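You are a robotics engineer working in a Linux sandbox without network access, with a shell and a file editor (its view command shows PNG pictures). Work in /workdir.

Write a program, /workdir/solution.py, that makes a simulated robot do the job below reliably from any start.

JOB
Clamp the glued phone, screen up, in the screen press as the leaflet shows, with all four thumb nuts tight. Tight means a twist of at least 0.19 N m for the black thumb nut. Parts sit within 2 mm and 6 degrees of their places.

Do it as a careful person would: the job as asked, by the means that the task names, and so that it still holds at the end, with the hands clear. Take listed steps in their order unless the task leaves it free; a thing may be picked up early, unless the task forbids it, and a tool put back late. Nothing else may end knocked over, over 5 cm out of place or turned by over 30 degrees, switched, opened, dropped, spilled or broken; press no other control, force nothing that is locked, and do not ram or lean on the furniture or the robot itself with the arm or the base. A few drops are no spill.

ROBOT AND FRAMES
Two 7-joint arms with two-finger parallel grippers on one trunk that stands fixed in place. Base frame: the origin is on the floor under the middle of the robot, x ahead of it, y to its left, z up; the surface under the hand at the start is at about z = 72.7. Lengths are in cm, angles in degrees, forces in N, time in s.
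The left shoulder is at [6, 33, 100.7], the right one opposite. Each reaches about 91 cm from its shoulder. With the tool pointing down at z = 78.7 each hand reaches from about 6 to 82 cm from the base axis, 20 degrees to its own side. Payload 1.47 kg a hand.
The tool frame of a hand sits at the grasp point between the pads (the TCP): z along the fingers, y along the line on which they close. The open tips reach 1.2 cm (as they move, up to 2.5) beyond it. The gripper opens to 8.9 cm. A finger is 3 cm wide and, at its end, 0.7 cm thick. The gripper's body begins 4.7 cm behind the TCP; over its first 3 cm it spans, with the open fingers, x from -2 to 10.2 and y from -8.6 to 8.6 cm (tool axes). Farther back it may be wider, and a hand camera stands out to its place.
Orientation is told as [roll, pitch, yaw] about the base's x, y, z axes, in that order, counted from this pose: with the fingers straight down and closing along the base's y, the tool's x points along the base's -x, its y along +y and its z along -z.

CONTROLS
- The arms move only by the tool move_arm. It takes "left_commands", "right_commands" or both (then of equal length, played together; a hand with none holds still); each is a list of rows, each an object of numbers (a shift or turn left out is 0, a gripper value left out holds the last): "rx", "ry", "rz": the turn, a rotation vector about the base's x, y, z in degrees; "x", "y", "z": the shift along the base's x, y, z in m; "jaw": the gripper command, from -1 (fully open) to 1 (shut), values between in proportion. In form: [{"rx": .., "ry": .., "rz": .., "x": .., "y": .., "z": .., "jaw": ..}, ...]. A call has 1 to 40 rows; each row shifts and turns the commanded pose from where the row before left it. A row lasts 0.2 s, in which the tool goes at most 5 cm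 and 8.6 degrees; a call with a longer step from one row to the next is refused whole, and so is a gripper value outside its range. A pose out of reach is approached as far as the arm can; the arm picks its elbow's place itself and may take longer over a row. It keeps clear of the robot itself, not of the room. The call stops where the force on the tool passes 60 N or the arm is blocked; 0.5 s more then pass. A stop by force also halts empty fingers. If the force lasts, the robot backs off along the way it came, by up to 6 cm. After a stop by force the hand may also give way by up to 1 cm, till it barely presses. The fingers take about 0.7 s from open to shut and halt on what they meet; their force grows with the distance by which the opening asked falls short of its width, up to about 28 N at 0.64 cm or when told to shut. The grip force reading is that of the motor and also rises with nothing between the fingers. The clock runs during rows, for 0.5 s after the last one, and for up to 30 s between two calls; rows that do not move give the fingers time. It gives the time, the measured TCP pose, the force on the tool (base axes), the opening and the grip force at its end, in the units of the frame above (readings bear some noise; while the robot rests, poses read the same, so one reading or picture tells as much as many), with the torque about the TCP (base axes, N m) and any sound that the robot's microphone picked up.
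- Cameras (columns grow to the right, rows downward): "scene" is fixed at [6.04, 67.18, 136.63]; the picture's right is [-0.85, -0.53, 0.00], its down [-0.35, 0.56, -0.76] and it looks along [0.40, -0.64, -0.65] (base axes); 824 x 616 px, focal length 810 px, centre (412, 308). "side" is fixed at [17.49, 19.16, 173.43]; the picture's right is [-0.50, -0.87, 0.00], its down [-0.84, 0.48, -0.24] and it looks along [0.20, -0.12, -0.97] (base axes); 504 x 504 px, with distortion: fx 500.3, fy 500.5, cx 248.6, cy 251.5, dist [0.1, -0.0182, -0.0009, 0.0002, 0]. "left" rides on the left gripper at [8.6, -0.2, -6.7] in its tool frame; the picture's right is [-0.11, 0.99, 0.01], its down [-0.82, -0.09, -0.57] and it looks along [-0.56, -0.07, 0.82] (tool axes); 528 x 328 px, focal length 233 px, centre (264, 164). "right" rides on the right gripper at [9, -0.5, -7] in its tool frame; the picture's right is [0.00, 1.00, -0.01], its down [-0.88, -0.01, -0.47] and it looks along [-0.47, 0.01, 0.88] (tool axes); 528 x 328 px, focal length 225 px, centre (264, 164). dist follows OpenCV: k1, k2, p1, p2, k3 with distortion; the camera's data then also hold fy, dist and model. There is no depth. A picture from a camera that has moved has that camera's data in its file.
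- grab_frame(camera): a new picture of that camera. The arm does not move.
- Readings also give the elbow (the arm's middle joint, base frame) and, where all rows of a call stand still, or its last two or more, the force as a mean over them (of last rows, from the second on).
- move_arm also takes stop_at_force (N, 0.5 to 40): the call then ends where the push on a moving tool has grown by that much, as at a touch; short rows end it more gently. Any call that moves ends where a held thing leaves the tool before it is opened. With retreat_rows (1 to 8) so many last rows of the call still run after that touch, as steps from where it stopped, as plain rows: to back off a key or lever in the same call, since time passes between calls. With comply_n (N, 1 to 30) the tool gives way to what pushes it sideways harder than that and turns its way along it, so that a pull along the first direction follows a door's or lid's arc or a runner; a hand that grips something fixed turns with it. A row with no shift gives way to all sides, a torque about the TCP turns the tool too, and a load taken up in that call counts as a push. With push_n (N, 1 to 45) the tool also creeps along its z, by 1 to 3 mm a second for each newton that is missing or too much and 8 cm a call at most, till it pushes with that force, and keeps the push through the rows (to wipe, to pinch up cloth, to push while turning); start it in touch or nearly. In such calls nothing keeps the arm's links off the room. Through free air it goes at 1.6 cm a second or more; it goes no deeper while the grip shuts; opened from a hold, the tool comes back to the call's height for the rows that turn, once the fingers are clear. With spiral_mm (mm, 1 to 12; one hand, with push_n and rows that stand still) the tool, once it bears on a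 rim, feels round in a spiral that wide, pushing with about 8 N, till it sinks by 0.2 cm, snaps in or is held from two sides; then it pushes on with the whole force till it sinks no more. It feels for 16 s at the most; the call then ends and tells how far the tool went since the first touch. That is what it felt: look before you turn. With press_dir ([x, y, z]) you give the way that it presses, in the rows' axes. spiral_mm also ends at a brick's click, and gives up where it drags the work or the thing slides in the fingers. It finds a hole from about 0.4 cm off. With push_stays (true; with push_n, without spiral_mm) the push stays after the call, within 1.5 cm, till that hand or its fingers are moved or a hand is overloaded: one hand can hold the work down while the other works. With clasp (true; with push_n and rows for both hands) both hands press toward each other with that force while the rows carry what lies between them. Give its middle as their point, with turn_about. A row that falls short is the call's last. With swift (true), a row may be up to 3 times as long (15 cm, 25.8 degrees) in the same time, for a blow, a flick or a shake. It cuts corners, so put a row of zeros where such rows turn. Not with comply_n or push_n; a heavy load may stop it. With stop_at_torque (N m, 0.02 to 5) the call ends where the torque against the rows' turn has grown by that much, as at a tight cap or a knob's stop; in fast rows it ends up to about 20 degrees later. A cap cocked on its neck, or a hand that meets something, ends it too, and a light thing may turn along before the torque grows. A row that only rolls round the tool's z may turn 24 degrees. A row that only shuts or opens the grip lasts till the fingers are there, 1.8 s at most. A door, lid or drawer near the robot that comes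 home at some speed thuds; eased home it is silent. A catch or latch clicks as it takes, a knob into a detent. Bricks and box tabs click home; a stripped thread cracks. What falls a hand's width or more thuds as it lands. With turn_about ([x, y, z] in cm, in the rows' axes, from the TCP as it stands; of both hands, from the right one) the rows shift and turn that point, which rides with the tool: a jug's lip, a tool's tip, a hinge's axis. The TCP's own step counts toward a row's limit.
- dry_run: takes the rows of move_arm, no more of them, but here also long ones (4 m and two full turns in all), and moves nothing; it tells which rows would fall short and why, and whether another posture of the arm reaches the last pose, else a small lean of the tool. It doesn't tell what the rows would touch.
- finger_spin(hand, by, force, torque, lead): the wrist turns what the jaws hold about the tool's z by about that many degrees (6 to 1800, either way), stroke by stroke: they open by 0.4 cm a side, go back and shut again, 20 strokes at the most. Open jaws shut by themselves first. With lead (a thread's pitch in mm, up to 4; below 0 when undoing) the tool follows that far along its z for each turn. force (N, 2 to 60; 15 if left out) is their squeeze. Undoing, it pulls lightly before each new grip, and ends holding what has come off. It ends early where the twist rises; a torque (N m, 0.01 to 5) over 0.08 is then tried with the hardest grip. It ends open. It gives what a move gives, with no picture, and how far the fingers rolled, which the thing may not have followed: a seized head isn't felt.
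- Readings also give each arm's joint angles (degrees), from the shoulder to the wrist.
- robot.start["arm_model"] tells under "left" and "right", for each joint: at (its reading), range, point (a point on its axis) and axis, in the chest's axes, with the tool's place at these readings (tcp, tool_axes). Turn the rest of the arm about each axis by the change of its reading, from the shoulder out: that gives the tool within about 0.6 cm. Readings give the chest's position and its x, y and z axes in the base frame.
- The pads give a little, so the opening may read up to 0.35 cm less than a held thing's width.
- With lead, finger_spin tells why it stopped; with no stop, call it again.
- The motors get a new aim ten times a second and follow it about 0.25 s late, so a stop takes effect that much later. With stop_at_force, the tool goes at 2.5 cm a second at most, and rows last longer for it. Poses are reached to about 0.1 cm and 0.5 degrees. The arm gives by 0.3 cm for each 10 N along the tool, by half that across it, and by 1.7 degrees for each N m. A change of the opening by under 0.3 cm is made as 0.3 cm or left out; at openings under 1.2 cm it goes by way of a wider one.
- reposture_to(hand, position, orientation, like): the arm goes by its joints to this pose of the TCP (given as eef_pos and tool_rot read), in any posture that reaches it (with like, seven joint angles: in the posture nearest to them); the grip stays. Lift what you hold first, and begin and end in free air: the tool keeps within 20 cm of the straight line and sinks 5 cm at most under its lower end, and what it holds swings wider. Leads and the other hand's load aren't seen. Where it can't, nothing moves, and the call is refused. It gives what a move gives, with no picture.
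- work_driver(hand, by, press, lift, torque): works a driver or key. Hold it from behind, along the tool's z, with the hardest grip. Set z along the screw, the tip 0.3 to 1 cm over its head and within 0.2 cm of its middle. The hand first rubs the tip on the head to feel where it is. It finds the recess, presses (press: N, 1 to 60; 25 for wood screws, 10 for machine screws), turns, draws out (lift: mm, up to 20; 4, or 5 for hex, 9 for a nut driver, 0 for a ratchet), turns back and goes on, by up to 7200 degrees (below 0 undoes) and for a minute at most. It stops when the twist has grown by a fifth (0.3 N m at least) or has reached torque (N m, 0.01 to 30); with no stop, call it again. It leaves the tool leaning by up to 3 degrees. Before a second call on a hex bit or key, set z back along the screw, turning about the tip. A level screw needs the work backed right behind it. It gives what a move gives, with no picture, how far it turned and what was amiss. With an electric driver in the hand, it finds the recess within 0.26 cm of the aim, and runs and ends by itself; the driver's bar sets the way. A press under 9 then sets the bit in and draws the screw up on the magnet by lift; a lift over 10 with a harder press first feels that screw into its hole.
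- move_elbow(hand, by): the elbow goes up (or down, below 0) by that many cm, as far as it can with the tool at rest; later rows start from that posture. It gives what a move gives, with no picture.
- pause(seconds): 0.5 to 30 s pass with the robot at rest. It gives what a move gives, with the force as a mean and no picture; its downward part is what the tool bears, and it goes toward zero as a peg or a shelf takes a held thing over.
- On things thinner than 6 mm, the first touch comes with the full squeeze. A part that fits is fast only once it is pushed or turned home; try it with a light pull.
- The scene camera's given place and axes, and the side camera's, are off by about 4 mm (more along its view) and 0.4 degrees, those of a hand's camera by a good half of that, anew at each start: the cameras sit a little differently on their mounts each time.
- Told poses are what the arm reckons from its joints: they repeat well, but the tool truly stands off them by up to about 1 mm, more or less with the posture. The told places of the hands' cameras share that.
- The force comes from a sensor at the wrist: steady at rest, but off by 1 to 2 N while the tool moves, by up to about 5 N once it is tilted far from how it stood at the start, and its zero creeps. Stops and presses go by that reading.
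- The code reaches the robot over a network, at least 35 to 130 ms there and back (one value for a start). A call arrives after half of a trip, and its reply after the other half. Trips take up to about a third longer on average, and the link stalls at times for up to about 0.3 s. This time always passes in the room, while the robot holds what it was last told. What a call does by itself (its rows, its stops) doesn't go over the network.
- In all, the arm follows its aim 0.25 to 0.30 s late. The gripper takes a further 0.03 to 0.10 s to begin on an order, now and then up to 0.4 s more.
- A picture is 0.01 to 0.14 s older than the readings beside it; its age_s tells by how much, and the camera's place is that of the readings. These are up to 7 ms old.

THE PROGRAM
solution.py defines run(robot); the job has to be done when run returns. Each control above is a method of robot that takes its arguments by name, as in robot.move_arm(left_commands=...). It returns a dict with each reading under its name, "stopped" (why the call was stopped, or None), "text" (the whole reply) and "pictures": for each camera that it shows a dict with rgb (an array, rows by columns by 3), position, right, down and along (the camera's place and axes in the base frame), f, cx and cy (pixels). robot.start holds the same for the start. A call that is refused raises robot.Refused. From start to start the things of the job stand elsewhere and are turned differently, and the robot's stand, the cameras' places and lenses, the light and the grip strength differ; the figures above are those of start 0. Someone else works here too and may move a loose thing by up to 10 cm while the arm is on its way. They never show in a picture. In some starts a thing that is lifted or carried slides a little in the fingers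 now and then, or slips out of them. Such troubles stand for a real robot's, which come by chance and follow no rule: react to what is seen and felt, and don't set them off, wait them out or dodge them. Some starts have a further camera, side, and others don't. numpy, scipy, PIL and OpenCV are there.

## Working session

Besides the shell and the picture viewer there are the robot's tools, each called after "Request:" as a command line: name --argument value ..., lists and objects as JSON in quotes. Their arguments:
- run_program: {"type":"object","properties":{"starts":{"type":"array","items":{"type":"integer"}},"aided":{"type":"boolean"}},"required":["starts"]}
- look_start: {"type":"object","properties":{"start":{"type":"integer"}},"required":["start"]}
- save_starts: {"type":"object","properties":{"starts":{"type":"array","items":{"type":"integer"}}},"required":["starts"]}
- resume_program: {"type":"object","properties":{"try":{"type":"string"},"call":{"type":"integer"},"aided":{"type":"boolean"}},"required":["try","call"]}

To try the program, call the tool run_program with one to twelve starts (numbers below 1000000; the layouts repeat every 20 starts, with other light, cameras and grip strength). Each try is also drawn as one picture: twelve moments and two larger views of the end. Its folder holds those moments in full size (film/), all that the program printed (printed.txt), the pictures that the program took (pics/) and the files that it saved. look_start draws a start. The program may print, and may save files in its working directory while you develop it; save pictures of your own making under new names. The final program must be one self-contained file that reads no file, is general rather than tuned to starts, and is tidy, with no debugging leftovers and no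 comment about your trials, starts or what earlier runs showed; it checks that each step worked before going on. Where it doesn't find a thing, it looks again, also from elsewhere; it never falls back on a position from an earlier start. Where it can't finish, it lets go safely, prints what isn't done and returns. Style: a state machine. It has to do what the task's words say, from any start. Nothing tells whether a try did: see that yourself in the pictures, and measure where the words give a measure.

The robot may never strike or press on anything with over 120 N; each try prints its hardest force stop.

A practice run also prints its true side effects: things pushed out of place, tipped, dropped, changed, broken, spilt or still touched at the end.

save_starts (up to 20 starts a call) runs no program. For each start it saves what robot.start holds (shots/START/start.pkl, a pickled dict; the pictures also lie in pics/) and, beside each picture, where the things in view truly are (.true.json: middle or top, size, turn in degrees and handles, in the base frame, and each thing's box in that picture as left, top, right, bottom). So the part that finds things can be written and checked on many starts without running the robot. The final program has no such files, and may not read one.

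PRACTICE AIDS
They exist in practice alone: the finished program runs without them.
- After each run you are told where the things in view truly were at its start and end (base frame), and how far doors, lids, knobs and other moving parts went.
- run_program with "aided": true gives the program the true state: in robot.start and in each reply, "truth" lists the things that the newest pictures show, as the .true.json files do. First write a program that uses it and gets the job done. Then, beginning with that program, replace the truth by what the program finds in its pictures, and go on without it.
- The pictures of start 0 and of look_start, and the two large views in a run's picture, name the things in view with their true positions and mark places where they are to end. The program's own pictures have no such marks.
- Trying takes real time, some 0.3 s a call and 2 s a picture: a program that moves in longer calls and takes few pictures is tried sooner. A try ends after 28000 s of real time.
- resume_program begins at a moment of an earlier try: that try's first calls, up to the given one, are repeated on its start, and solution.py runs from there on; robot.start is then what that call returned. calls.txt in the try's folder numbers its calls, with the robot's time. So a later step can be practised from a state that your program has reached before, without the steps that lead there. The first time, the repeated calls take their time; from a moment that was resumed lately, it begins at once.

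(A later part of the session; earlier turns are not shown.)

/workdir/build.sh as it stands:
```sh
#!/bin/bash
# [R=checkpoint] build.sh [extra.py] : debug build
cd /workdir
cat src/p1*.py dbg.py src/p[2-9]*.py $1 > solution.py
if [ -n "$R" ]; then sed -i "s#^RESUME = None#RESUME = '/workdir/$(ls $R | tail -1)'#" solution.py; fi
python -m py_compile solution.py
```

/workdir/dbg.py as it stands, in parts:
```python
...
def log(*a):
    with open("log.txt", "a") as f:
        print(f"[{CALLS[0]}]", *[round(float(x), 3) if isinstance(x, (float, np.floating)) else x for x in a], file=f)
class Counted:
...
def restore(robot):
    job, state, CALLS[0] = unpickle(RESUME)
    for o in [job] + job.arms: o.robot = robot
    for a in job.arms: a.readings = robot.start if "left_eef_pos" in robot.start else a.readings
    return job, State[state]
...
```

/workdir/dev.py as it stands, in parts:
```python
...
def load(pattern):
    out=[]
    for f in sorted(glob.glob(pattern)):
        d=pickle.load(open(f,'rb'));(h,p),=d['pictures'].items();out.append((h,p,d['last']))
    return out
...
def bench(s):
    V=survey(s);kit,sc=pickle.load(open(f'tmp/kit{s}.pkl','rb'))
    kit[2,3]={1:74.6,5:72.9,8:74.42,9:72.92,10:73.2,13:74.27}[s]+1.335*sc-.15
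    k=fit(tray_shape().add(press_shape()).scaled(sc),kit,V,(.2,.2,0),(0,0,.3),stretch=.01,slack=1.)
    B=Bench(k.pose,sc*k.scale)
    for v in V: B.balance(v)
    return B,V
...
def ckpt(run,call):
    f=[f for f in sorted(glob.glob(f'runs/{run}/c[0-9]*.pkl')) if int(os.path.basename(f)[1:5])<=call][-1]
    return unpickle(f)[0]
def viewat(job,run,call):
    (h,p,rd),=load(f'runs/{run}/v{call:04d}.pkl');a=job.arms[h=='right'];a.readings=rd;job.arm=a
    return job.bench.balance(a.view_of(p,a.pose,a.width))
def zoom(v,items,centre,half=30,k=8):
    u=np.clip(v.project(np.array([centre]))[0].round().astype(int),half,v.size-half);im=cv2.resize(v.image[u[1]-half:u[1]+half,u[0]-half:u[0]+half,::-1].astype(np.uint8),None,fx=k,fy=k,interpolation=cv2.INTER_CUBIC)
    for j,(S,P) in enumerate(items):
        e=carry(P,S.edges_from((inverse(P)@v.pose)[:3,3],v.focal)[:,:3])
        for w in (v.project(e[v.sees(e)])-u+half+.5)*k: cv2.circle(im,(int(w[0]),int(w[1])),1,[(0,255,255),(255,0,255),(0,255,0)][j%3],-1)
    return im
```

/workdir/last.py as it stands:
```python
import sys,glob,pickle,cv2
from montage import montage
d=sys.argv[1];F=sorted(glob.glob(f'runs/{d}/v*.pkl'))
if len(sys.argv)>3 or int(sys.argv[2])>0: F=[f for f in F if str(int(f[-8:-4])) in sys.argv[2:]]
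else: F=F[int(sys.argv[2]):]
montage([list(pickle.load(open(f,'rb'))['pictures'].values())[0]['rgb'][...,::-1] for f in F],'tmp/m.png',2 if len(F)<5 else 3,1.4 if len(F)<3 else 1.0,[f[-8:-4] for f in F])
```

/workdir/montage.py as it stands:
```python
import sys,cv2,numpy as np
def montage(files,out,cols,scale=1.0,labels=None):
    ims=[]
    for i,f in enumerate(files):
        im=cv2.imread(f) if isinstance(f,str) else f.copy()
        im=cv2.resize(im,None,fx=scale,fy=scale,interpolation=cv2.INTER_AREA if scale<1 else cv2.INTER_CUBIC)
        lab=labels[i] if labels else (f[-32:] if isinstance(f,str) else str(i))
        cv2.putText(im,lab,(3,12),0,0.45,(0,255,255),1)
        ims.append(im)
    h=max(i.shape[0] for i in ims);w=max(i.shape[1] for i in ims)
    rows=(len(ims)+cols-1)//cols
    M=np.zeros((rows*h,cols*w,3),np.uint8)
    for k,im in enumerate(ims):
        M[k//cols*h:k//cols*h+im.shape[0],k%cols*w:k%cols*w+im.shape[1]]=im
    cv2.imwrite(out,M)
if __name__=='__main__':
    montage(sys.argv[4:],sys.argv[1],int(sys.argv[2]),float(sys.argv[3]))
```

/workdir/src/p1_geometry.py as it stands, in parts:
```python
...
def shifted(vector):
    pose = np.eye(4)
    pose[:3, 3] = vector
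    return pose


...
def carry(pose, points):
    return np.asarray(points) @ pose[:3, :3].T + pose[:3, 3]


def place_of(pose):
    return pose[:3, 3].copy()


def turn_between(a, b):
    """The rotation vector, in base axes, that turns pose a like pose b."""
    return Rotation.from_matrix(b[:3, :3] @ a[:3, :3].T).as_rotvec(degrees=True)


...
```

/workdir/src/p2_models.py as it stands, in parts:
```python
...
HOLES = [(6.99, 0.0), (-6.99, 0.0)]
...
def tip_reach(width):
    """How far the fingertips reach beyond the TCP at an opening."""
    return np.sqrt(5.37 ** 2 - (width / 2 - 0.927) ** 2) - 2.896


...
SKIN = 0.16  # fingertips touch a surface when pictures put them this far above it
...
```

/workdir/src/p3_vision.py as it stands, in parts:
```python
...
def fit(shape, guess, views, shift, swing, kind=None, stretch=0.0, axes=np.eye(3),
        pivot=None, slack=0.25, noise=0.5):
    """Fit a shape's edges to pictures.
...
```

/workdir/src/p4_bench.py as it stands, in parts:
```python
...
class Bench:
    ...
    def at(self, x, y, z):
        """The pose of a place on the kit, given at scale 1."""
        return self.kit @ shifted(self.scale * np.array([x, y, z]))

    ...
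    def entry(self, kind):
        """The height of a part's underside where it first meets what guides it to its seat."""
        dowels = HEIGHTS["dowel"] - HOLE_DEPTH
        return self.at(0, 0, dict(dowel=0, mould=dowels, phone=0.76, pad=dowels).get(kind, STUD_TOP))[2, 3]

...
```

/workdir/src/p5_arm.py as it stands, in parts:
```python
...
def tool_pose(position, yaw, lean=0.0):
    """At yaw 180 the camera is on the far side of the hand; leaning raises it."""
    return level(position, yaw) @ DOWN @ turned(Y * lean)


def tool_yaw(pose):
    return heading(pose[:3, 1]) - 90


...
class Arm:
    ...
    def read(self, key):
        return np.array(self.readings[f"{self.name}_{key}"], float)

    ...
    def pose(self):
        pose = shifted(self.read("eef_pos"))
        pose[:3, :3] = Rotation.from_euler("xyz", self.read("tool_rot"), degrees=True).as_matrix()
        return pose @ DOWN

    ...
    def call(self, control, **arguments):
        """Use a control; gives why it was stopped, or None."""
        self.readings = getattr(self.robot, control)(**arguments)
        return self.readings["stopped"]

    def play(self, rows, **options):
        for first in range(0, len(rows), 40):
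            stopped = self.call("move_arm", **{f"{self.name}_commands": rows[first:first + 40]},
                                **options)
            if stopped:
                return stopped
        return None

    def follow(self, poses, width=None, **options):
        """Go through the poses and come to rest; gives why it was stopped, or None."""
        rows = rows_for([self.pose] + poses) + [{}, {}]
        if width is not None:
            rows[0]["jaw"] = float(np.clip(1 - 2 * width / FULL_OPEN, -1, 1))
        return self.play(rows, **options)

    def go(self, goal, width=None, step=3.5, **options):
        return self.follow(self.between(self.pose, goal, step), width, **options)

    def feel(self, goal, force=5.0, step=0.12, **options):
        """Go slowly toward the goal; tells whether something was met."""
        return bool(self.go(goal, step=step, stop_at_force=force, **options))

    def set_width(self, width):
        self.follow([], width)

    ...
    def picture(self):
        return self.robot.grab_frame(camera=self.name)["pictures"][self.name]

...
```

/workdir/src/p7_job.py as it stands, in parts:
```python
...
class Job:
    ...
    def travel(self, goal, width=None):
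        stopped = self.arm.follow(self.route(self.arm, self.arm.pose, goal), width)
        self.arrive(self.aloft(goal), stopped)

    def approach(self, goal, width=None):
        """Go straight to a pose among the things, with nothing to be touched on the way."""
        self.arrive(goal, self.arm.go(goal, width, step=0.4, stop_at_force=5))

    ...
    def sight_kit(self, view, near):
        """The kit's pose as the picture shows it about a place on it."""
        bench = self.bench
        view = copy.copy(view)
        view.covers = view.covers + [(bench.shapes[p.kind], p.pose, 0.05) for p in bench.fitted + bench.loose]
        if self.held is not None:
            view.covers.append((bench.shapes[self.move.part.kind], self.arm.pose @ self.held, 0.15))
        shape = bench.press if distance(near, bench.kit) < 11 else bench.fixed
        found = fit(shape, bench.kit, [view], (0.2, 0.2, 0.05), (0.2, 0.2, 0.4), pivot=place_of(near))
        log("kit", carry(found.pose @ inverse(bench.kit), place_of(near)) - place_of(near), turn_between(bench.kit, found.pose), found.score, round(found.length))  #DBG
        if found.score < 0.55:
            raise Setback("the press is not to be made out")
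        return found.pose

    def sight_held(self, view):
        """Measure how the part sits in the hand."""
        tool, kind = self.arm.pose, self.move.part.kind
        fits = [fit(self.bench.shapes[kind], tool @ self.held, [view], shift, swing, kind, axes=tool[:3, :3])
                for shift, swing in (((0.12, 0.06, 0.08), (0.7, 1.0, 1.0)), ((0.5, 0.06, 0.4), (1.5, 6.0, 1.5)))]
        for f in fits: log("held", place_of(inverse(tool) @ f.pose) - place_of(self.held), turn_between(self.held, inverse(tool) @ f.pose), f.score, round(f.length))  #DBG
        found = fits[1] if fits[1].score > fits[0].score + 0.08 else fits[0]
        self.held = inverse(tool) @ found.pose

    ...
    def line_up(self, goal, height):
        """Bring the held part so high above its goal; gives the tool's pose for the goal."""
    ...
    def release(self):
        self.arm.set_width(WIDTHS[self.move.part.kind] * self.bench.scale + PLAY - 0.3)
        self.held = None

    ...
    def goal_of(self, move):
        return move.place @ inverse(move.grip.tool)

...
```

View /workdir/tmp/m.png

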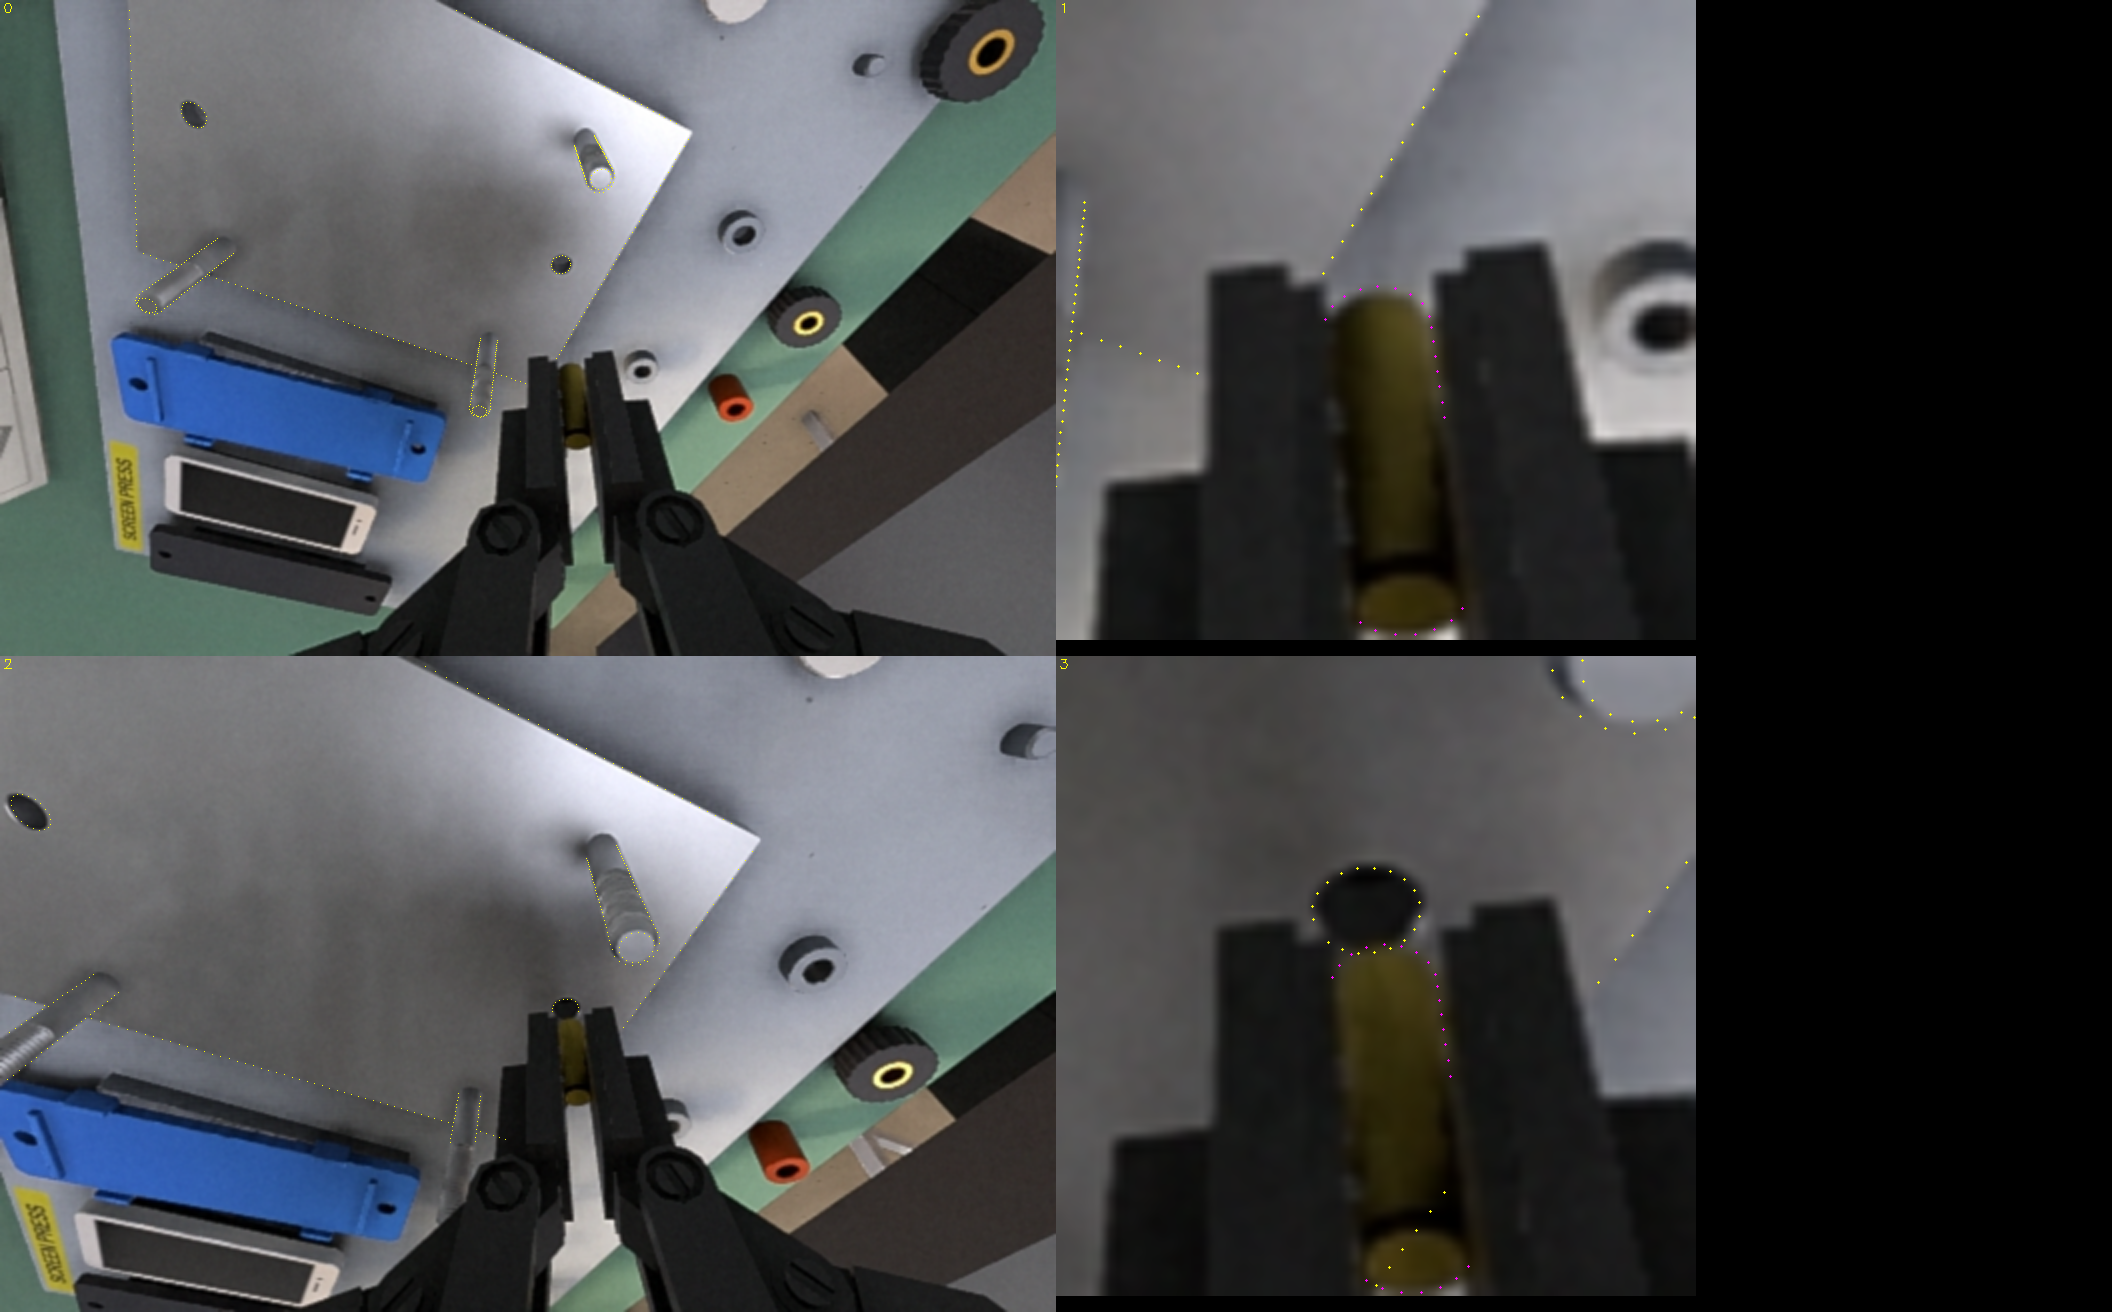

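```bash
cd /workdir && python - <<'EOF'
import re
p='src/p7_job.py';s=open(p).read()
s=s.replace("(0.2, 0.2, 0.05), (0.2, 0.2, 0.4), pivot=place_of(near))","(0.2, 0.2, 0), (0.15, 0.15, 0.3), pivot=place_of(near))")
s=s.replace("(((0.12, 0.06, 0.08), (0.7, 1.0, 1.0))","(((0.08, 0.05, 0.02), (0.5, 0.7, 1.0))")
open(p,'w').write(s)
EOF
cat > x6.py <<'EOF'
def run(robot):
    robot=Counted(robot);job,_=restore(robot);arm=job.arm;bench=job.bench;move=job.move
    kind, goal = move.part.kind, job.goal_of(move)
    job.travel(move.place)
    depth = bench.entry(kind) - goal[2, 3]
    tool = job.line_up(goal, depth + 0.8)
    for height in (0.5, 0.3):
        job.approach(shifted(Z * (depth + height)) @ tool)
        log("hover", place_of(arm.pose) - place_of(tool) - Z * depth)
    def st(n): log(n, place_of(arm.pose) - place_of(tool), turn_between(tool,arm.pose), arm.read("force"), arm.readings.get(arm.name+"_mean force"), arm.read("ft_torque"), arm.readings['t'])
    arm.feel(shifted(-Z * 0.6) @ tool, 6);st('feel6');arm.picture()
    arm.feel(shifted(-Z * 0.9) @ tool, 15);st('feel15');arm.picture()
    arm.play([{}]*5,push_n=20,comply_n=2);st('push');arm.picture()
    job.release();st('rel');arm.picture()
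    arm.go(shifted(Z * 3) @ arm.pose, step=0.6);arm.picture()
EOF
R='runs/009_start0/c0055*' ./build.sh x6.py; sed -n 50,64p runs/009_start0/calls.txt
```

```text
50 101.7 s move_arm
51 101.8 s grab_frame
52 103.3 s move_arm
53 106.4 s move_arm
54 107.6 s move_arm
55 109.5 s move_arm
56 112.4 s move_arm
57 112.5 s grab_frame
58 114.2 s move_arm
59 117.9 s move_arm
60 118.0 s grab_frame
61 119.3 s move_arm
62 120.5 s move_arm
63 122.5 s move_arm
```

Request:
resume_program --try "009_start0" --call 55

```text
start 0: the program ran to its end; ended at 131 s after 17 calls; force stops 0; side effects: the hand isn't clear of sp dowel0; picture: runs/011_start0/film.png
truly, at the start (base frame, cm): brass dowel middle [40.8, 18.8, 74.8], turned 30.0 degrees; brass dowel middle [33.8, -16.8, 74.8], turned -158.0 degrees; blue mould middle [52.1, 14.2, 74.7], turned -86.0 degrees; glued phone middle [51.9, 22.0, 74.7], turned 90.0 degrees; foam pad middle [51.0, 30.6, 74.6], turned -90.0 degrees; clear pressure plate middle [54.8, -14.7, 75.7], turned 90.0 degrees; red stop sleeve middle [31.2, 4.5, 73.7], turned 5.0 degrees; white washer middle [42.0, -9.9, 74.5], turned 89.0 degrees; red stop sleeve middle [35.5, 20.7, 74.4], turned -158.0 degrees; white washer middle [41.9, -15.8, 74.5], turned 88.0 degrees; red stop sleeve middle [34.5, 37.0, 73.7], turned -9.0 degrees; white washer middle [41.8, -21.8, 74.5], turned -89.0 degrees; red stop sleeve middle [33.8, 28.3, 74.4], turned -11.0 degrees; white washer middle [41.8, -27.9, 74.5], turned -99.0 degrees; black thumb nut middle [33.8, -11.4, 74.2], turned -125.0 degrees; black thumb nut middle [46.8, -27.5, 74.2], turned 166.0 degrees
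truly, at the end (base frame, cm): brass dowel middle [42.8, 0.5, 76.0], turned -16.0 degrees; brass dowel middle [33.8, -16.8, 74.8], turned -158.0 degrees; blue mould middle [52.1, 14.2, 74.7], turned -86.0 degrees; glued phone middle [51.9, 22.0, 74.7], turned 90.0 degrees; foam pad middle [51.0, 30.6, 74.6], turned -90.0 degrees; clear pressure plate middle [54.8, -14.7, 75.7], turned 90.0 degrees; red stop sleeve middle [31.2, 4.5, 73.7], turned 5.0 degrees; white washer middle [42.0, -9.9, 74.5], turned 89.0 degrees; red stop sleeve middle [35.5, 20.7, 74.4], turned -158.0 degrees; white washer middle [41.9, -15.8, 74.5], turned 88.0 degrees; red stop sleeve middle [34.5, 37.0, 73.7], turned -9.0 degrees; white washer middle [41.8, -21.8, 74.5], turned -89.0 degrees; red stop sleeve middle [33.8, 28.3, 74.4], turned -11.0 degrees; white washer middle [41.8, -27.9, 74.5], turned -99.0 degrees; black thumb nut middle [33.8, -11.4, 74.2], turned -125.0 degrees; black thumb nut middle [46.8, -27.5, 74.2], turned 166.0 degrees
```

```bash
cd /workdir && d=$(ls runs | tail -1); cut -c1-200 runs/$d/log.txt; python last.py $d -6
```

```text
[57] held [-0.06  0.07 -0.  ] [ 0.04 -0.08 -0.02] 0.921 75
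[57] held [-0.2   0.07  0.17] [-0.17  1.57 -0.04] 0.961 63
[57] kit [-0.05 -0.04  0.  ] [ 0.12  0.1  -0.05] 0.925 909
[57] line [ 0.08  0.02 -6.03] [ 0.38  0.38 -0.  ]
[60] held [-0.04 -0.07  0.  ] [-0.41 -0.33  0.02] 0.919 66
[60] held [-0.1  -0.03  0.09] [-1.65  0.32  0.22] 0.951 69
[60] kit [-0.05 -0.03  0.  ] [0.09 0.1  0.01] 0.902 784
[60] line [-0.12 -0.13 -0.12] [-0.14 -0.39 -0.  ]
[61] hover [-0.03  0.05  0.51]
[62] hover [-0.01 -0.05  0.28]
[63]   stop: stopped in row 6 (left hand): the force on the tool changed by as much as was asked; the commanded pose now lies on the row's line, as far along as the tool got
[63] feel6 [ 0.01 -0.09  0.81] [ 0.   -0.38  0.  ] [-0.2  0.3  0.4] None [-0.03 -0.03  0.  ] 122.7
[65]   stop: stopped in row 8 (left hand): the force on the tool changed by as much as was asked; the commanded pose now lies on the row's line, as far along as the tool got
[65] feel15 [ 0.08 -0.07  0.84] [0.14 0.39 0.  ] [-0.1  0.8  0.4] None [0.02 0.   0.  ] 125.0
[67] push [ 0.13 -0.11  0.72] [-0.36 -0.36 -0.1 ] [-1.7  1.4 18.1] [-3.2, 3.72, 15.62] [ 0.03 -0.01  0.01] 126.8
[69] rel [-0.02 -0.    0.56] [-0.14 -0.12 -0.1 ] [-0.1  0.1  0.2] [-0.18, 0.18, 0.03] [-0.01 -0.02  0.  ] 129.0
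```

View /workdir/tmp/m.png

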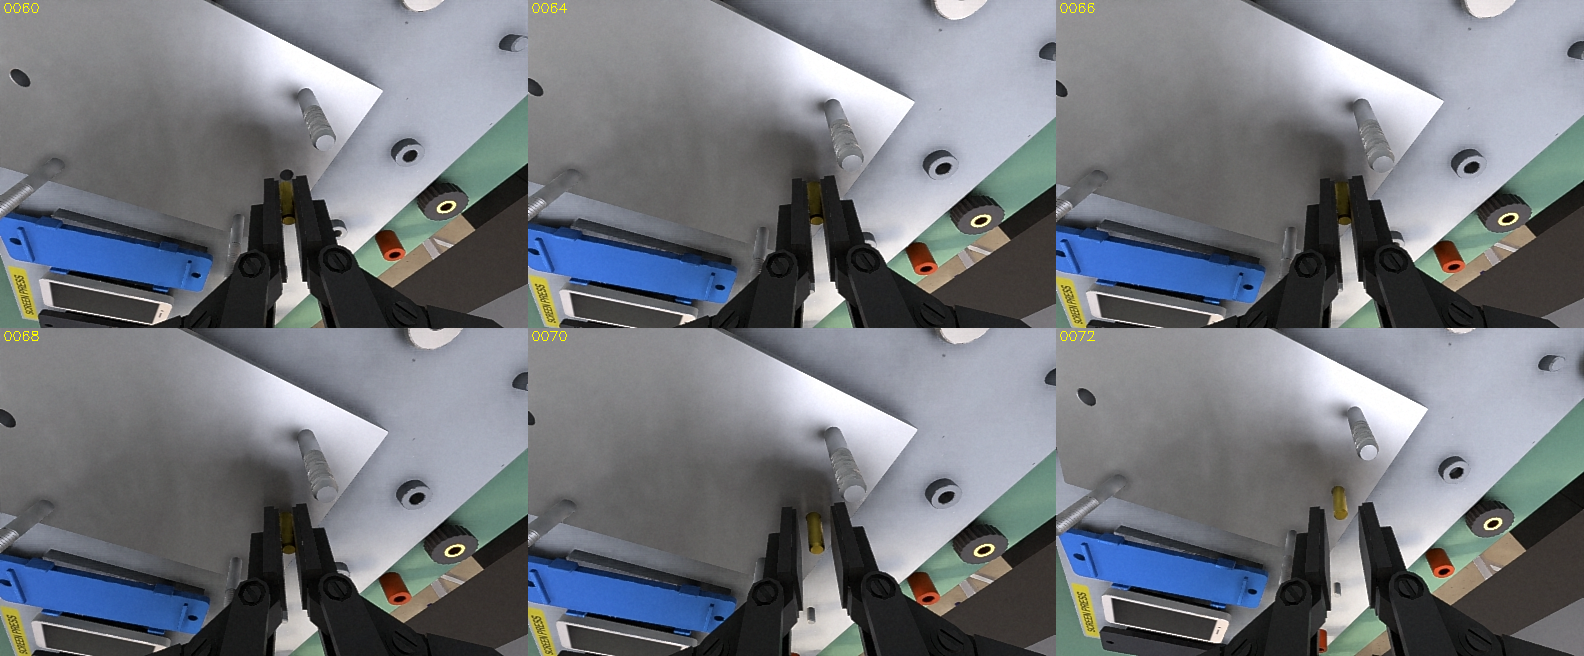

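```bash
cd /workdir && cat > t15.py <<'EOF'
from dev import *
run='011_start0';ims=[];V=[]
job=ckpt('009_start0',55);B=job.bench
for c in (64,68,70,72):
    v=viewat(job,run,c);V.append(v)
    goal=job.goal_of(job.move)
    f=fit(B.press,B.kit,[v],(.2,.2,0),(.15,.15,.3),pivot=place_of(goal))
    h=carry(f.pose,np.array([*HOLES[1],0])*B.scale)
    d=fit(B.shapes['dowel'],shifted(h-Z*.1),[v],(.1,.1,.02),(1,1,0),'dowel')
    print(c,h,'dowel',place_of(d.pose),d.pose[:3,2],d.score,'tool',place_of(job.arm.pose))
    ims.append(zoom(v,[],h+Z*.5,24,10));
    ims.append(zoom(v,[(B.press,f.pose)],h+Z*.5,24,10))
d=fit(B.shapes['dowel'],shifted(h-Z*.1),V[2:],(.1,.1,.2),(1,1,0),'dowel');print(place_of(d.pose),d.pose[:3,2],d.score)
montage([np.clip(i*1.6,0,255).astype(np.uint8) for i in ims[::2]+ims[1::2]],'tmp/m.png',4,0.8)
EOF
python t15.py
```

```text
64 [42.89  0.5  74.68] dowel [42.94  0.46 74.58] [-0.02  0.    1.  ] 0.9493740475215257 tool [42.89  0.38 78.31]
68 [42.87  0.49 74.68] dowel [42.92  0.45 74.57] [-0.01 -0.02  1.  ] 0.9652444398140205 tool [43.01  0.36 78.22]
70 [42.88  0.46 74.68] dowel [42.91  0.4  74.57] [ 0.01 -0.03  1.  ] 0.9087539270654582 tool [42.86  0.47 78.06]
72 [42.89  0.51 74.68] dowel [42.91  0.45 74.57] [ 0.   -0.02  1.  ] 0.8899420669738624 tool [42.68  0.72 80.21]
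[42.84  0.58 74.37] [-0.   -0.03  1.  ] 0.948564709704724
```

View /workdir/tmp/m.png

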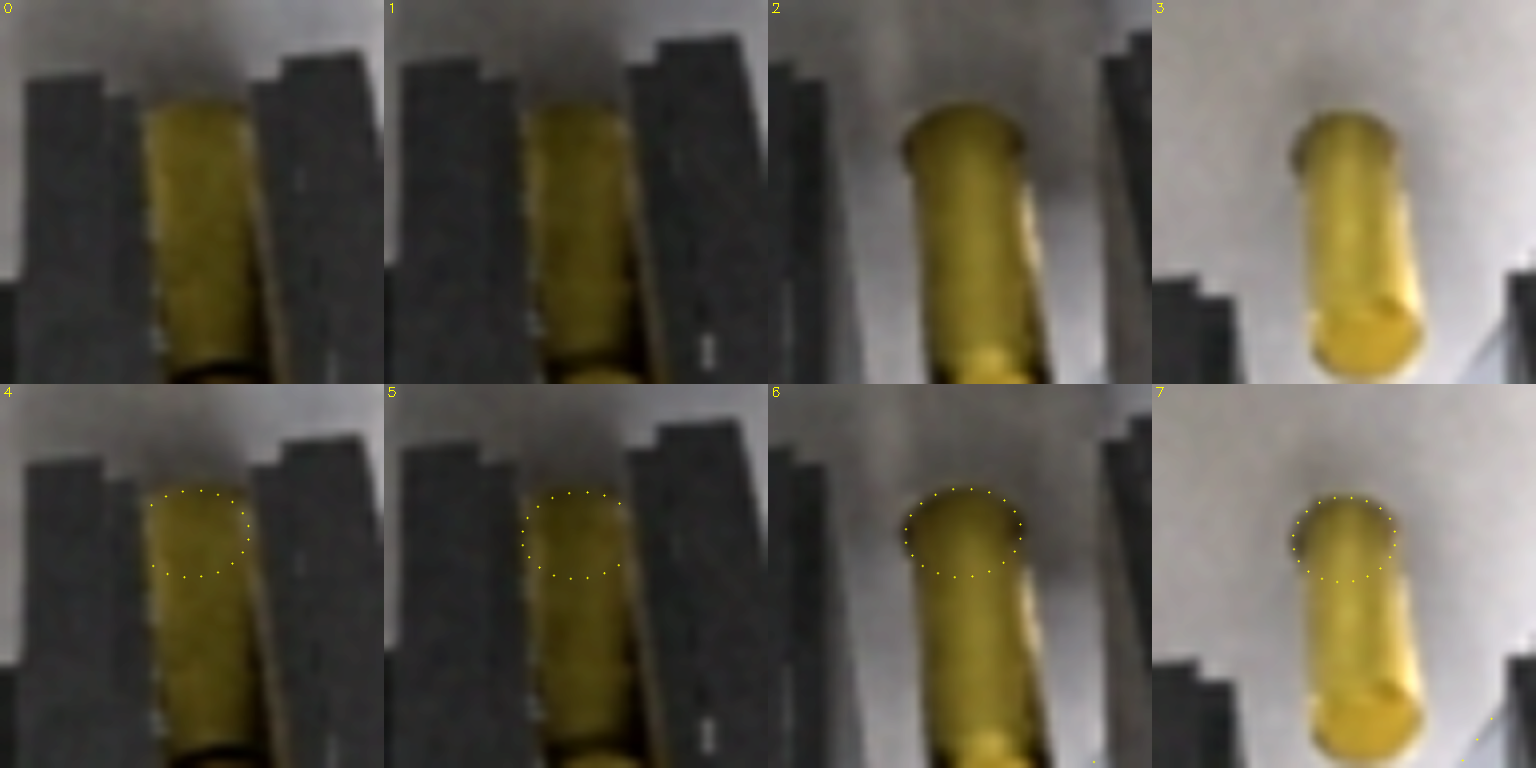

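```bash
cd /workdir && cat > x6.py <<'EOF'
def run(robot):
    robot=Counted(robot);job,_=restore(robot);arm=job.arm;bench=job.bench;move=job.move
    tool=arm.pose
    def st(n): log(n, place_of(arm.pose) - place_of(tool), turn_between(tool,arm.pose), arm.read("force"), arm.readings.get(arm.name+"_mean force"), arm.read("ft_torque"), arm.readings['t'])
    arm.play([{}]*5,push_n=10,spiral_mm=3);st('spiral');arm.picture()
    for f in (5,10,15,20,25,30,35,40):
        arm.play([{}]*10,push_n=f,comply_n=1.5);st(f'push{f}')
        if arm.pose[2,3]-tool[2,3]<-0.95: break
    arm.picture()
    job.release();st('rel');arm.picture()
    arm.go(shifted(Z * 3) @ arm.pose, step=0.6);arm.picture()
EOF
R='runs/009_start0/c0055*' ./build.sh x6.py
```

```text
(no output)
```

Request:
resume_program --try "009_start0" --call 63

```text
start 0: the program ran to its end; ended at 157 s after 15 calls; force stops 0; side effects: the hand isn't clear of sp dowel0; picture: runs/012_start0/film.png
truly, at the start (base frame, cm): brass dowel middle [40.8, 18.8, 74.8], turned 30.0 degrees; brass dowel middle [33.8, -16.8, 74.8], turned -158.0 degrees; blue mould middle [52.1, 14.2, 74.7], turned -86.0 degrees; glued phone middle [51.9, 22.0, 74.7], turned 90.0 degrees; foam pad middle [51.0, 30.6, 74.6], turned -90.0 degrees; clear pressure plate middle [54.8, -14.7, 75.7], turned 90.0 degrees; red stop sleeve middle [31.2, 4.5, 73.7], turned 5.0 degrees; white washer middle [42.0, -9.9, 74.5], turned 89.0 degrees; red stop sleeve middle [35.5, 20.7, 74.4], turned -158.0 degrees; white washer middle [41.9, -15.8, 74.5], turned 88.0 degrees; red stop sleeve middle [34.5, 37.0, 73.7], turned -9.0 degrees; white washer middle [41.8, -21.8, 74.5], turned -89.0 degrees; red stop sleeve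 middle [33.8, 28.3, 74.4], turned -11.0 degrees; white washer middle [41.8, -27.9, 74.5], turned -99.0 degrees; black thumb nut middle [33.8, -11.4, 74.2], turned -125.0 degrees; black thumb nut middle [46.8, -27.5, 74.2], turned 166.0 degrees
truly, at the end (base frame, cm): brass dowel middle [42.8, 0.5, 75.6], turned -14.0 degrees; brass dowel middle [33.8, -16.8, 74.8], turned -158.0 degrees; blue mould middle [52.1, 14.2, 74.7], turned -86.0 degrees; glued phone middle [51.9, 22.0, 74.7], turned 90.0 degrees; foam pad middle [51.0, 30.6, 74.6], turned -90.0 degrees; clear pressure plate middle [54.8, -14.7, 75.7], turned 90.0 degrees; red stop sleeve middle [31.2, 4.5, 73.7], turned 5.0 degrees; white washer middle [42.0, -9.9, 74.5], turned 89.0 degrees; red stop sleeve middle [35.5, 20.7, 74.4], turned -158.0 degrees; white washer middle [41.9, -15.8, 74.5], turned 88.0 degrees; red stop sleeve middle [34.5, 37.0, 73.7], turned -9.0 degrees; white washer middle [41.8, -21.8, 74.5], turned -89.0 degrees; red stop sleeve middle [33.8, 28.3, 74.4], turned -11.0 degrees; white washer middle [41.8, -27.9, 74.5], turned -99.0 degrees; black thumb nut middle [33.8, -11.4, 74.2], turned -125.0 degrees; black thumb nut middle [46.8, -27.5, 74.2], turned 166.0 degrees
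```

```bash
cd /workdir && d=$(ls runs | tail -1); cut -c1-200 runs/$d/log.txt
```

```text
[56]   stop: stopped in row 5 (left hand): it sank and bears again, or is held from two sides; the commanded pose is now the measured one
[56] spiral [ 0.12 -0.15 -0.27] [ 0.59  0.79 -0.19] [-0.1 -0.3 -0.2] [0.39, -0.89, 8.11] [-0.04 -0.03  0.  ] 130.9
[58] push5 [ 0.12 -0.15 -0.27] [ 0.5   0.74 -0.29] [-0.3 -0.1  3.4] [-1.07, 0.3, 4.58] [-0.04  0.05  0.  ] 133.7
[59] push10 [ 0.1  -0.14 -0.27] [ 0.34  0.42 -0.2 ] [-0.6  0.5 11.4] [-0.92, 0.42, 9.43] [0.04 0.02 0.  ] 136.4
[60] push15 [ 0.1  -0.14 -0.28] [ 0.3   0.28 -0.2 ] [-0.9  0.3 14.6] [-1.37, 0.57, 14.42] [0.05 0.04 0.  ] 139.0
[61] push20 [ 0.08 -0.13 -0.48] [ 0.09  0.05 -0.2 ] [-0.1  0.7 19.6] [-0.89, 0.62, 18.67] [ 0.01  0.06 -0.01] 141.7
[62] push25 [ 0.09 -0.12 -0.91] [-0.67 -0.03 -0.3 ] [ 0.1 -0.8 23.4] [-0.89, 0.79, 22.7] [0.   0.05 0.  ] 144.3
[63] push30 [ 0.1  -0.11 -0.92] [-0.68  0.19 -0.4 ] [ 0.9 -1.5 28. ] [-0.82, 0.22, 29.21] [ 0.02 -0.02  0.04] 147.0
[64] push35 [ 0.06 -0.12 -0.91] [-0.28 -0.73 -0.1 ] [-2.2  0.7 38.9] [-0.71, 0.32, 34.34] [ 0.09  0.42 -0.07] 149.7
[65] push40 [ 0.05 -0.12 -0.91] [-0.04 -0.94  0.1 ] [-3.5  0.9 48. ] [-1.06, -0.04, 39.56] [-0.15  0.33 -0.12] 152.3
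[67] rel [ 0.07 -0.08 -0.85] [-0.17 -0.91  0.2 ] [0.5 0.2 1.5] [0.22, 0.21, 1.26] [ 0.02 -0.03  0.  ] 154.1
```

```bash
cd /workdir && tail -2 runs/012_start0/calls.txt && cat > x6.py <<'EOF'
def run(robot):
    robot=Counted(robot);job,_=restore(robot);arm=job.arm;bench=job.bench;move=job.move
    hole=place_of(bench.at(*HOLES[1],0))+[-.04,-.04,0]
    tool=tool_pose(hole,tool_yaw(arm.pose))@shifted(-Z*(tip_reach(0)+SKIN))
    def st(n): log(n, place_of(arm.pose) - place_of(tool), turn_between(tool,arm.pose), arm.read("force"), arm.readings.get(arm.name+"_mean force"), arm.width, arm.readings['t'])
    arm.go(shifted(Z*4)@tool,0);arm.set_width(0)
    arm.feel(tool,4);st('touch');arm.picture()
    for f in (10,15,20,25,30,35,40,45):
        arm.play([{}]*10,push_n=f);st(f'push{f}')
    arm.go(shifted(Z*3)@tool);arm.feel(tool,4);st('touch')
    arm.go(shifted(Z * 5) @ tool, 4);arm.picture()
EOF
R='runs/009_start0/c0055*' ./build.sh x6.py
```

```text
77 156.5 s move_arm
78 156.6 s grab_frame
```

Request:
resume_program --try "012_start0" --call 77

```text
start 0: the program ran to its end; ended at 192 s after 16 calls; force stops 0; side effects: none; picture: runs/013_start0/film.png
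truly, at the start (base frame, cm): brass dowel middle [40.8, 18.8, 74.8], turned 30.0 degrees; brass dowel middle [33.8, -16.8, 74.8], turned -158.0 degrees; blue mould middle [52.1, 14.2, 74.7], turned -86.0 degrees; glued phone middle [51.9, 22.0, 74.7], turned 90.0 degrees; foam pad middle [51.0, 30.6, 74.6], turned -90.0 degrees; clear pressure plate middle [54.8, -14.7, 75.7], turned 90.0 degrees; red stop sleeve middle [31.2, 4.5, 73.7], turned 5.0 degrees; white washer middle [42.0, -9.9, 74.5], turned 89.0 degrees; red stop sleeve middle [35.5, 20.7, 74.4], turned -158.0 degrees; white washer middle [41.9, -15.8, 74.5], turned 88.0 degrees; red stop sleeve middle [34.5, 37.0, 73.7], turned -9.0 degrees; white washer middle [41.8, -21.8, 74.5], turned -89.0 degrees; red stop sleeve middle [33.8, 28.3, 74.4], turned -11.0 degrees; white washer middle [41.8, -27.9, 74.5], turned -99.0 degrees; black thumb nut middle [33.8, -11.4, 74.2], turned -125.0 degrees; black thumb nut middle [46.8, -27.5, 74.2], turned 166.0 degrees
truly, at the end (base frame, cm): brass dowel middle [43.4, -0.2, 75.2], turned 36.0 degrees; brass dowel middle [33.8, -16.8, 74.8], turned -158.0 degrees; blue mould middle [52.1, 14.2, 74.7], turned -86.0 degrees; glued phone middle [51.9, 22.0, 74.7], turned 90.0 degrees; foam pad middle [51.0, 30.6, 74.6], turned -90.0 degrees; clear pressure plate middle [54.9, -14.7, 75.7], turned 90.0 degrees; red stop sleeve middle [31.2, 4.5, 73.7], turned 5.0 degrees; white washer middle [42.0, -9.9, 74.5], turned 89.0 degrees; red stop sleeve middle [35.5, 20.7, 74.4], turned -158.0 degrees; white washer middle [41.9, -15.8, 74.5], turned 88.0 degrees; red stop sleeve middle [34.5, 37.0, 73.7], turned -9.0 degrees; white washer middle [41.8, -21.8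, 74.5], turned -89.0 degrees; red stop sleeve middle [33.8, 28.3, 74.4], turned -11.0 degrees; white washer middle [41.8, -27.9, 74.5], turned -99.0 degrees; black thumb nut middle [33.8, -11.4, 74.2], turned -125.0 degrees; black thumb nut middle [46.8, -27.5, 74.2], turned 166.0 degrees
```

```bash
cd /workdir && d=$(ls runs | tail -1); cut -c1-160 runs/$d/log.txt
```

```text
[58]   stop: stopped in row 24 (left hand): the force on the tool changed by as much as was asked; the commanded pose now lies on the row's line, as far along a
[58] touch [ 0.01 -0.01  1.49] [0.17 0.1  0.02] [-0.2  0.1  0.5] None 0.75 164.4
[60] push10 [ 0.14 -0.08  1.48] [-0.42 -0.47 -0.18] [-1.6  0.7  9. ] [-2.04, 1.26, 9.21] 0.75 167.2
[61] push15 [ 0.17 -0.1   1.47] [-0.51 -0.52 -0.18] [-3.7  2.5 14.7] [-3.73, 2.65, 14.53] 0.75 169.8
[62] push20 [ 0.33 -0.37  1.28] [-0.84 -0.95 -0.18] [-2.   1.5 19.3] [-2.45, 1.85, 18.29] 0.75 172.5
[63] push25 [ 0.45 -0.55  0.98] [-1.1  -1.09 -0.38] [-2.2  0.5 24.7] [-2.15, 0.55, 23.2] 0.75 175.2
[64] push30 [ 0.54 -0.66  0.85] [-1.22 -1.28 -0.37] [-3.8  0.8 30.3] [-3.38, 0.98, 28.84] 0.75 177.8
[65] push35 [ 0.69 -0.91  0.27] [-1.35 -1.47 -0.37] [-2.5 -0.5 33.1] [-2.61, -0.29, 32.09] 0.75 180.5
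[66] push40 [ 0.69 -0.9   0.08] [-1.27 -1.2  -0.27] [-3.3  0.3 40.5] [-3.14, -0.03, 38.92] 0.75 183.1
[67] push45 [ 0.69 -0.91  0.08] [-1.19 -1.15 -0.27] [-5.1  2.1 44.7] [-4.99, 1.92, 44.6] 0.75 185.8
[69]   stop: stopped in row 12 (left hand): the force on the tool changed by as much as was asked; the commanded pose now lies on the row's line, as far along a
[69] touch [-0.12  0.13  0.07] [ 0.09  0.05 -0.28] [-0.2  0.1  0.2] None 0.75 190.0
```

```bash
cd /workdir && python - <<'EOF'
import pickle,glob
for f in ['runs/011_start0/v0068.pkl','runs/011_start0/v0070.pkl','runs/011_start0/v0072.pkl']+sorted(glob.glob('runs/012_start0/v*.pkl'))[-3:]+sorted(glob.glob('runs/013_start0/v*.pkl')):
    d=pickle.load(open(f,'rb'));l=d['last'];print(f[-20:],l['t'],l['left_eef_pos'],l['left_width'],d['pictures']['left']['position'],'|',l['text'].split('chest axes')[1][50:400])
EOF
python last.py 013_start0 -2
```

```text
011_start0/v0068.pkl 126.8 [43.01, 0.36, 78.22] 0.75 [47.38 -7.02 84.99] | 0.0, 1.0]]
011_start0/v0070.pkl 129.0 [42.86, 0.47, 78.06] 1.65 [47.27 -6.94 84.74] | 0]]
011_start0/v0072.pkl 131.3 [42.68, 0.72, 80.21] 1.65 [47.14 -6.74 86.84] | 0]]
012_start0/v0066.pkl 152.3 [42.9, 0.39, 77.29] 0.75 [47.27 -7.1  83.94] | 0.0, 1.0]]
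012_start0/v0068.pkl 154.1 [42.92, 0.43, 77.35] 1.65 [47.3  -7.04 83.99] | 0]]
012_start0/v0070.pkl 156.5 [41.97, 1.28, 77.79] 1.65 [46.55 -6.29 84.2 ] | 0]]
013_start0/v0059.pkl 164.4 [42.91, 0.49, 78.72] 0.75 [47.44 -6.89 85.33] | 0]]
stopped in row 24 (left hand): the force on the tool changed by as much as was asked; the commanded pose now lies on the row's line, as far along as the tool got
013_start0/v0071.pkl 191.5 [42.9, 0.5, 82.25] 4.05 [47.41 -6.9  88.91] | 0]]
```

View /workdir/tmp/m.png

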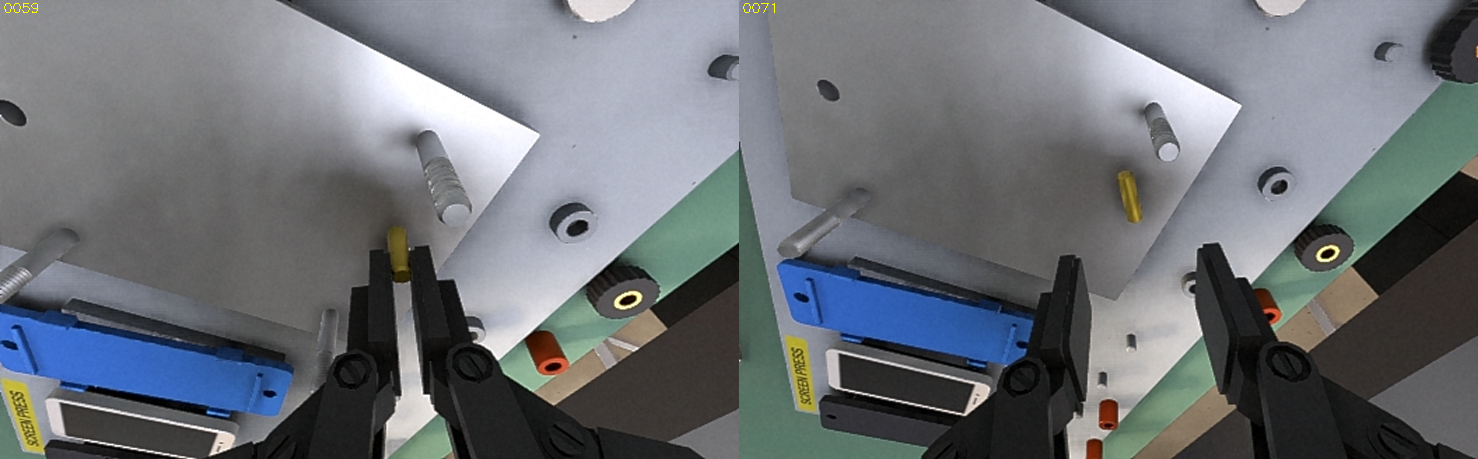

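```bash
cd /workdir && cat > x6.py <<'EOF'
def run(robot):
    robot=Counted(robot);job,_=restore(robot);arm=job.arm;bench=job.bench
    tool=tool_pose(place_of(bench.at(-2,0,0)),180)@shifted(-Z*(tip_reach(0)+SKIN))
    def st(n): log(n, place_of(arm.pose) - place_of(tool), turn_between(tool,arm.pose), arm.read("force"), arm.width, arm.readings['t'])
    up=shifted(Z*3)@tool
    job.travel(tool,0);arm.go(up)
    def after(n):
        st(n);arm.go(up,step=.6);st(' up');arm.call('pause',seconds=2);st(' pause');arm.go(up);st(' again');arm.feel(shifted(-Z)@tool,4,.25)
    arm.feel(shifted(-Z)@tool,4,.25)
    arm.play([{}]*10,push_n=40);after('A')
    for i in range(3): arm.play([{}]*10,push_n=40,comply_n=1.5)
    after('B')
    arm.play([{}]*10,push_n=40);st('C0');arm.call('pause',seconds=1);after('C')
    arm.play([{}]*10,push_n=40);arm.follow([]);after('D')
    arm.feel(shifted(-Z*2)@tool,40,.1);after('E')
EOF
R='runs/009_start0/c0028*' ./build.sh x6.py
```

```text
(no output)
```

Request:
resume_program --try "009_start0" --call 28

```text
start 0: the program ran to its end; ended at 134 s after 32 calls; force stops 0; side effects: none; picture: runs/014_start0/film.png
truly, at the start (base frame, cm): brass dowel middle [40.8, 18.8, 74.8], turned 30.0 degrees; brass dowel middle [33.8, -16.8, 74.8], turned -158.0 degrees; blue mould middle [52.1, 14.2, 74.7], turned -86.0 degrees; glued phone middle [51.9, 22.0, 74.7], turned 90.0 degrees; foam pad middle [51.0, 30.6, 74.6], turned -90.0 degrees; clear pressure plate middle [54.8, -14.7, 75.7], turned 90.0 degrees; red stop sleeve middle [31.2, 4.5, 73.7], turned 5.0 degrees; white washer middle [42.0, -9.9, 74.5], turned 89.0 degrees; red stop sleeve middle [35.5, 20.7, 74.4], turned -158.0 degrees; white washer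 middle [41.9, -15.8, 74.5], turned 88.0 degrees; red stop sleeve middle [34.5, 37.0, 73.7], turned -9.0 degrees; white washer middle [41.8, -21.8, 74.5], turned -89.0 degrees; red stop sleeve middle [33.8, 28.3, 74.4], turned -11.0 degrees; white washer middle [41.8, -27.9, 74.5], turned -99.0 degrees; black thumb nut middle [33.8, -11.4, 74.2], turned -125.0 degrees; black thumb nut middle [46.8, -27.5, 74.2], turned 166.0 degrees
truly, at the end (base frame, cm): brass dowel middle [40.8, 18.8, 74.8], turned 30.0 degrees; brass dowel middle [33.8, -16.9, 74.8], turned -158.0 degrees; blue mould middle [52.1, 14.2, 74.7], turned -86.0 degrees; glued phone middle [51.9, 22.0, 74.7], turned 90.0 degrees; foam pad middle [51.0, 30.5, 74.6], turned -90.0 degrees; clear pressure plate middle [54.9, -14.7, 75.7], turned 90.0 degrees; red stop sleeve middle [31.2, 4.5, 73.7], turned 5.0 degrees; white washer middle [42.0, -9.9, 74.5], turned 89.0 degrees; red stop sleeve middle [35.5, 20.7, 74.4], turned -158.0 degrees; white washer middle [42.0, -15.9, 74.5], turned 88.0 degrees; red stop sleeve middle [34.5, 37.0, 73.7], turned -9.0 degrees; white washer middle [41.9, -21.9, 74.5], turned -89.0 degrees; red stop sleeve middle [33.8, 28.3, 74.4], turned -11.0 degrees; white washer middle [41.8, -27.9, 74.5], turned -99.0 degrees; black thumb nut middle [33.8, -11.5, 74.2], turned -125.0 degrees; black thumb nut middle [46.8, -27.5, 74.2], turned 166.0 degrees
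```

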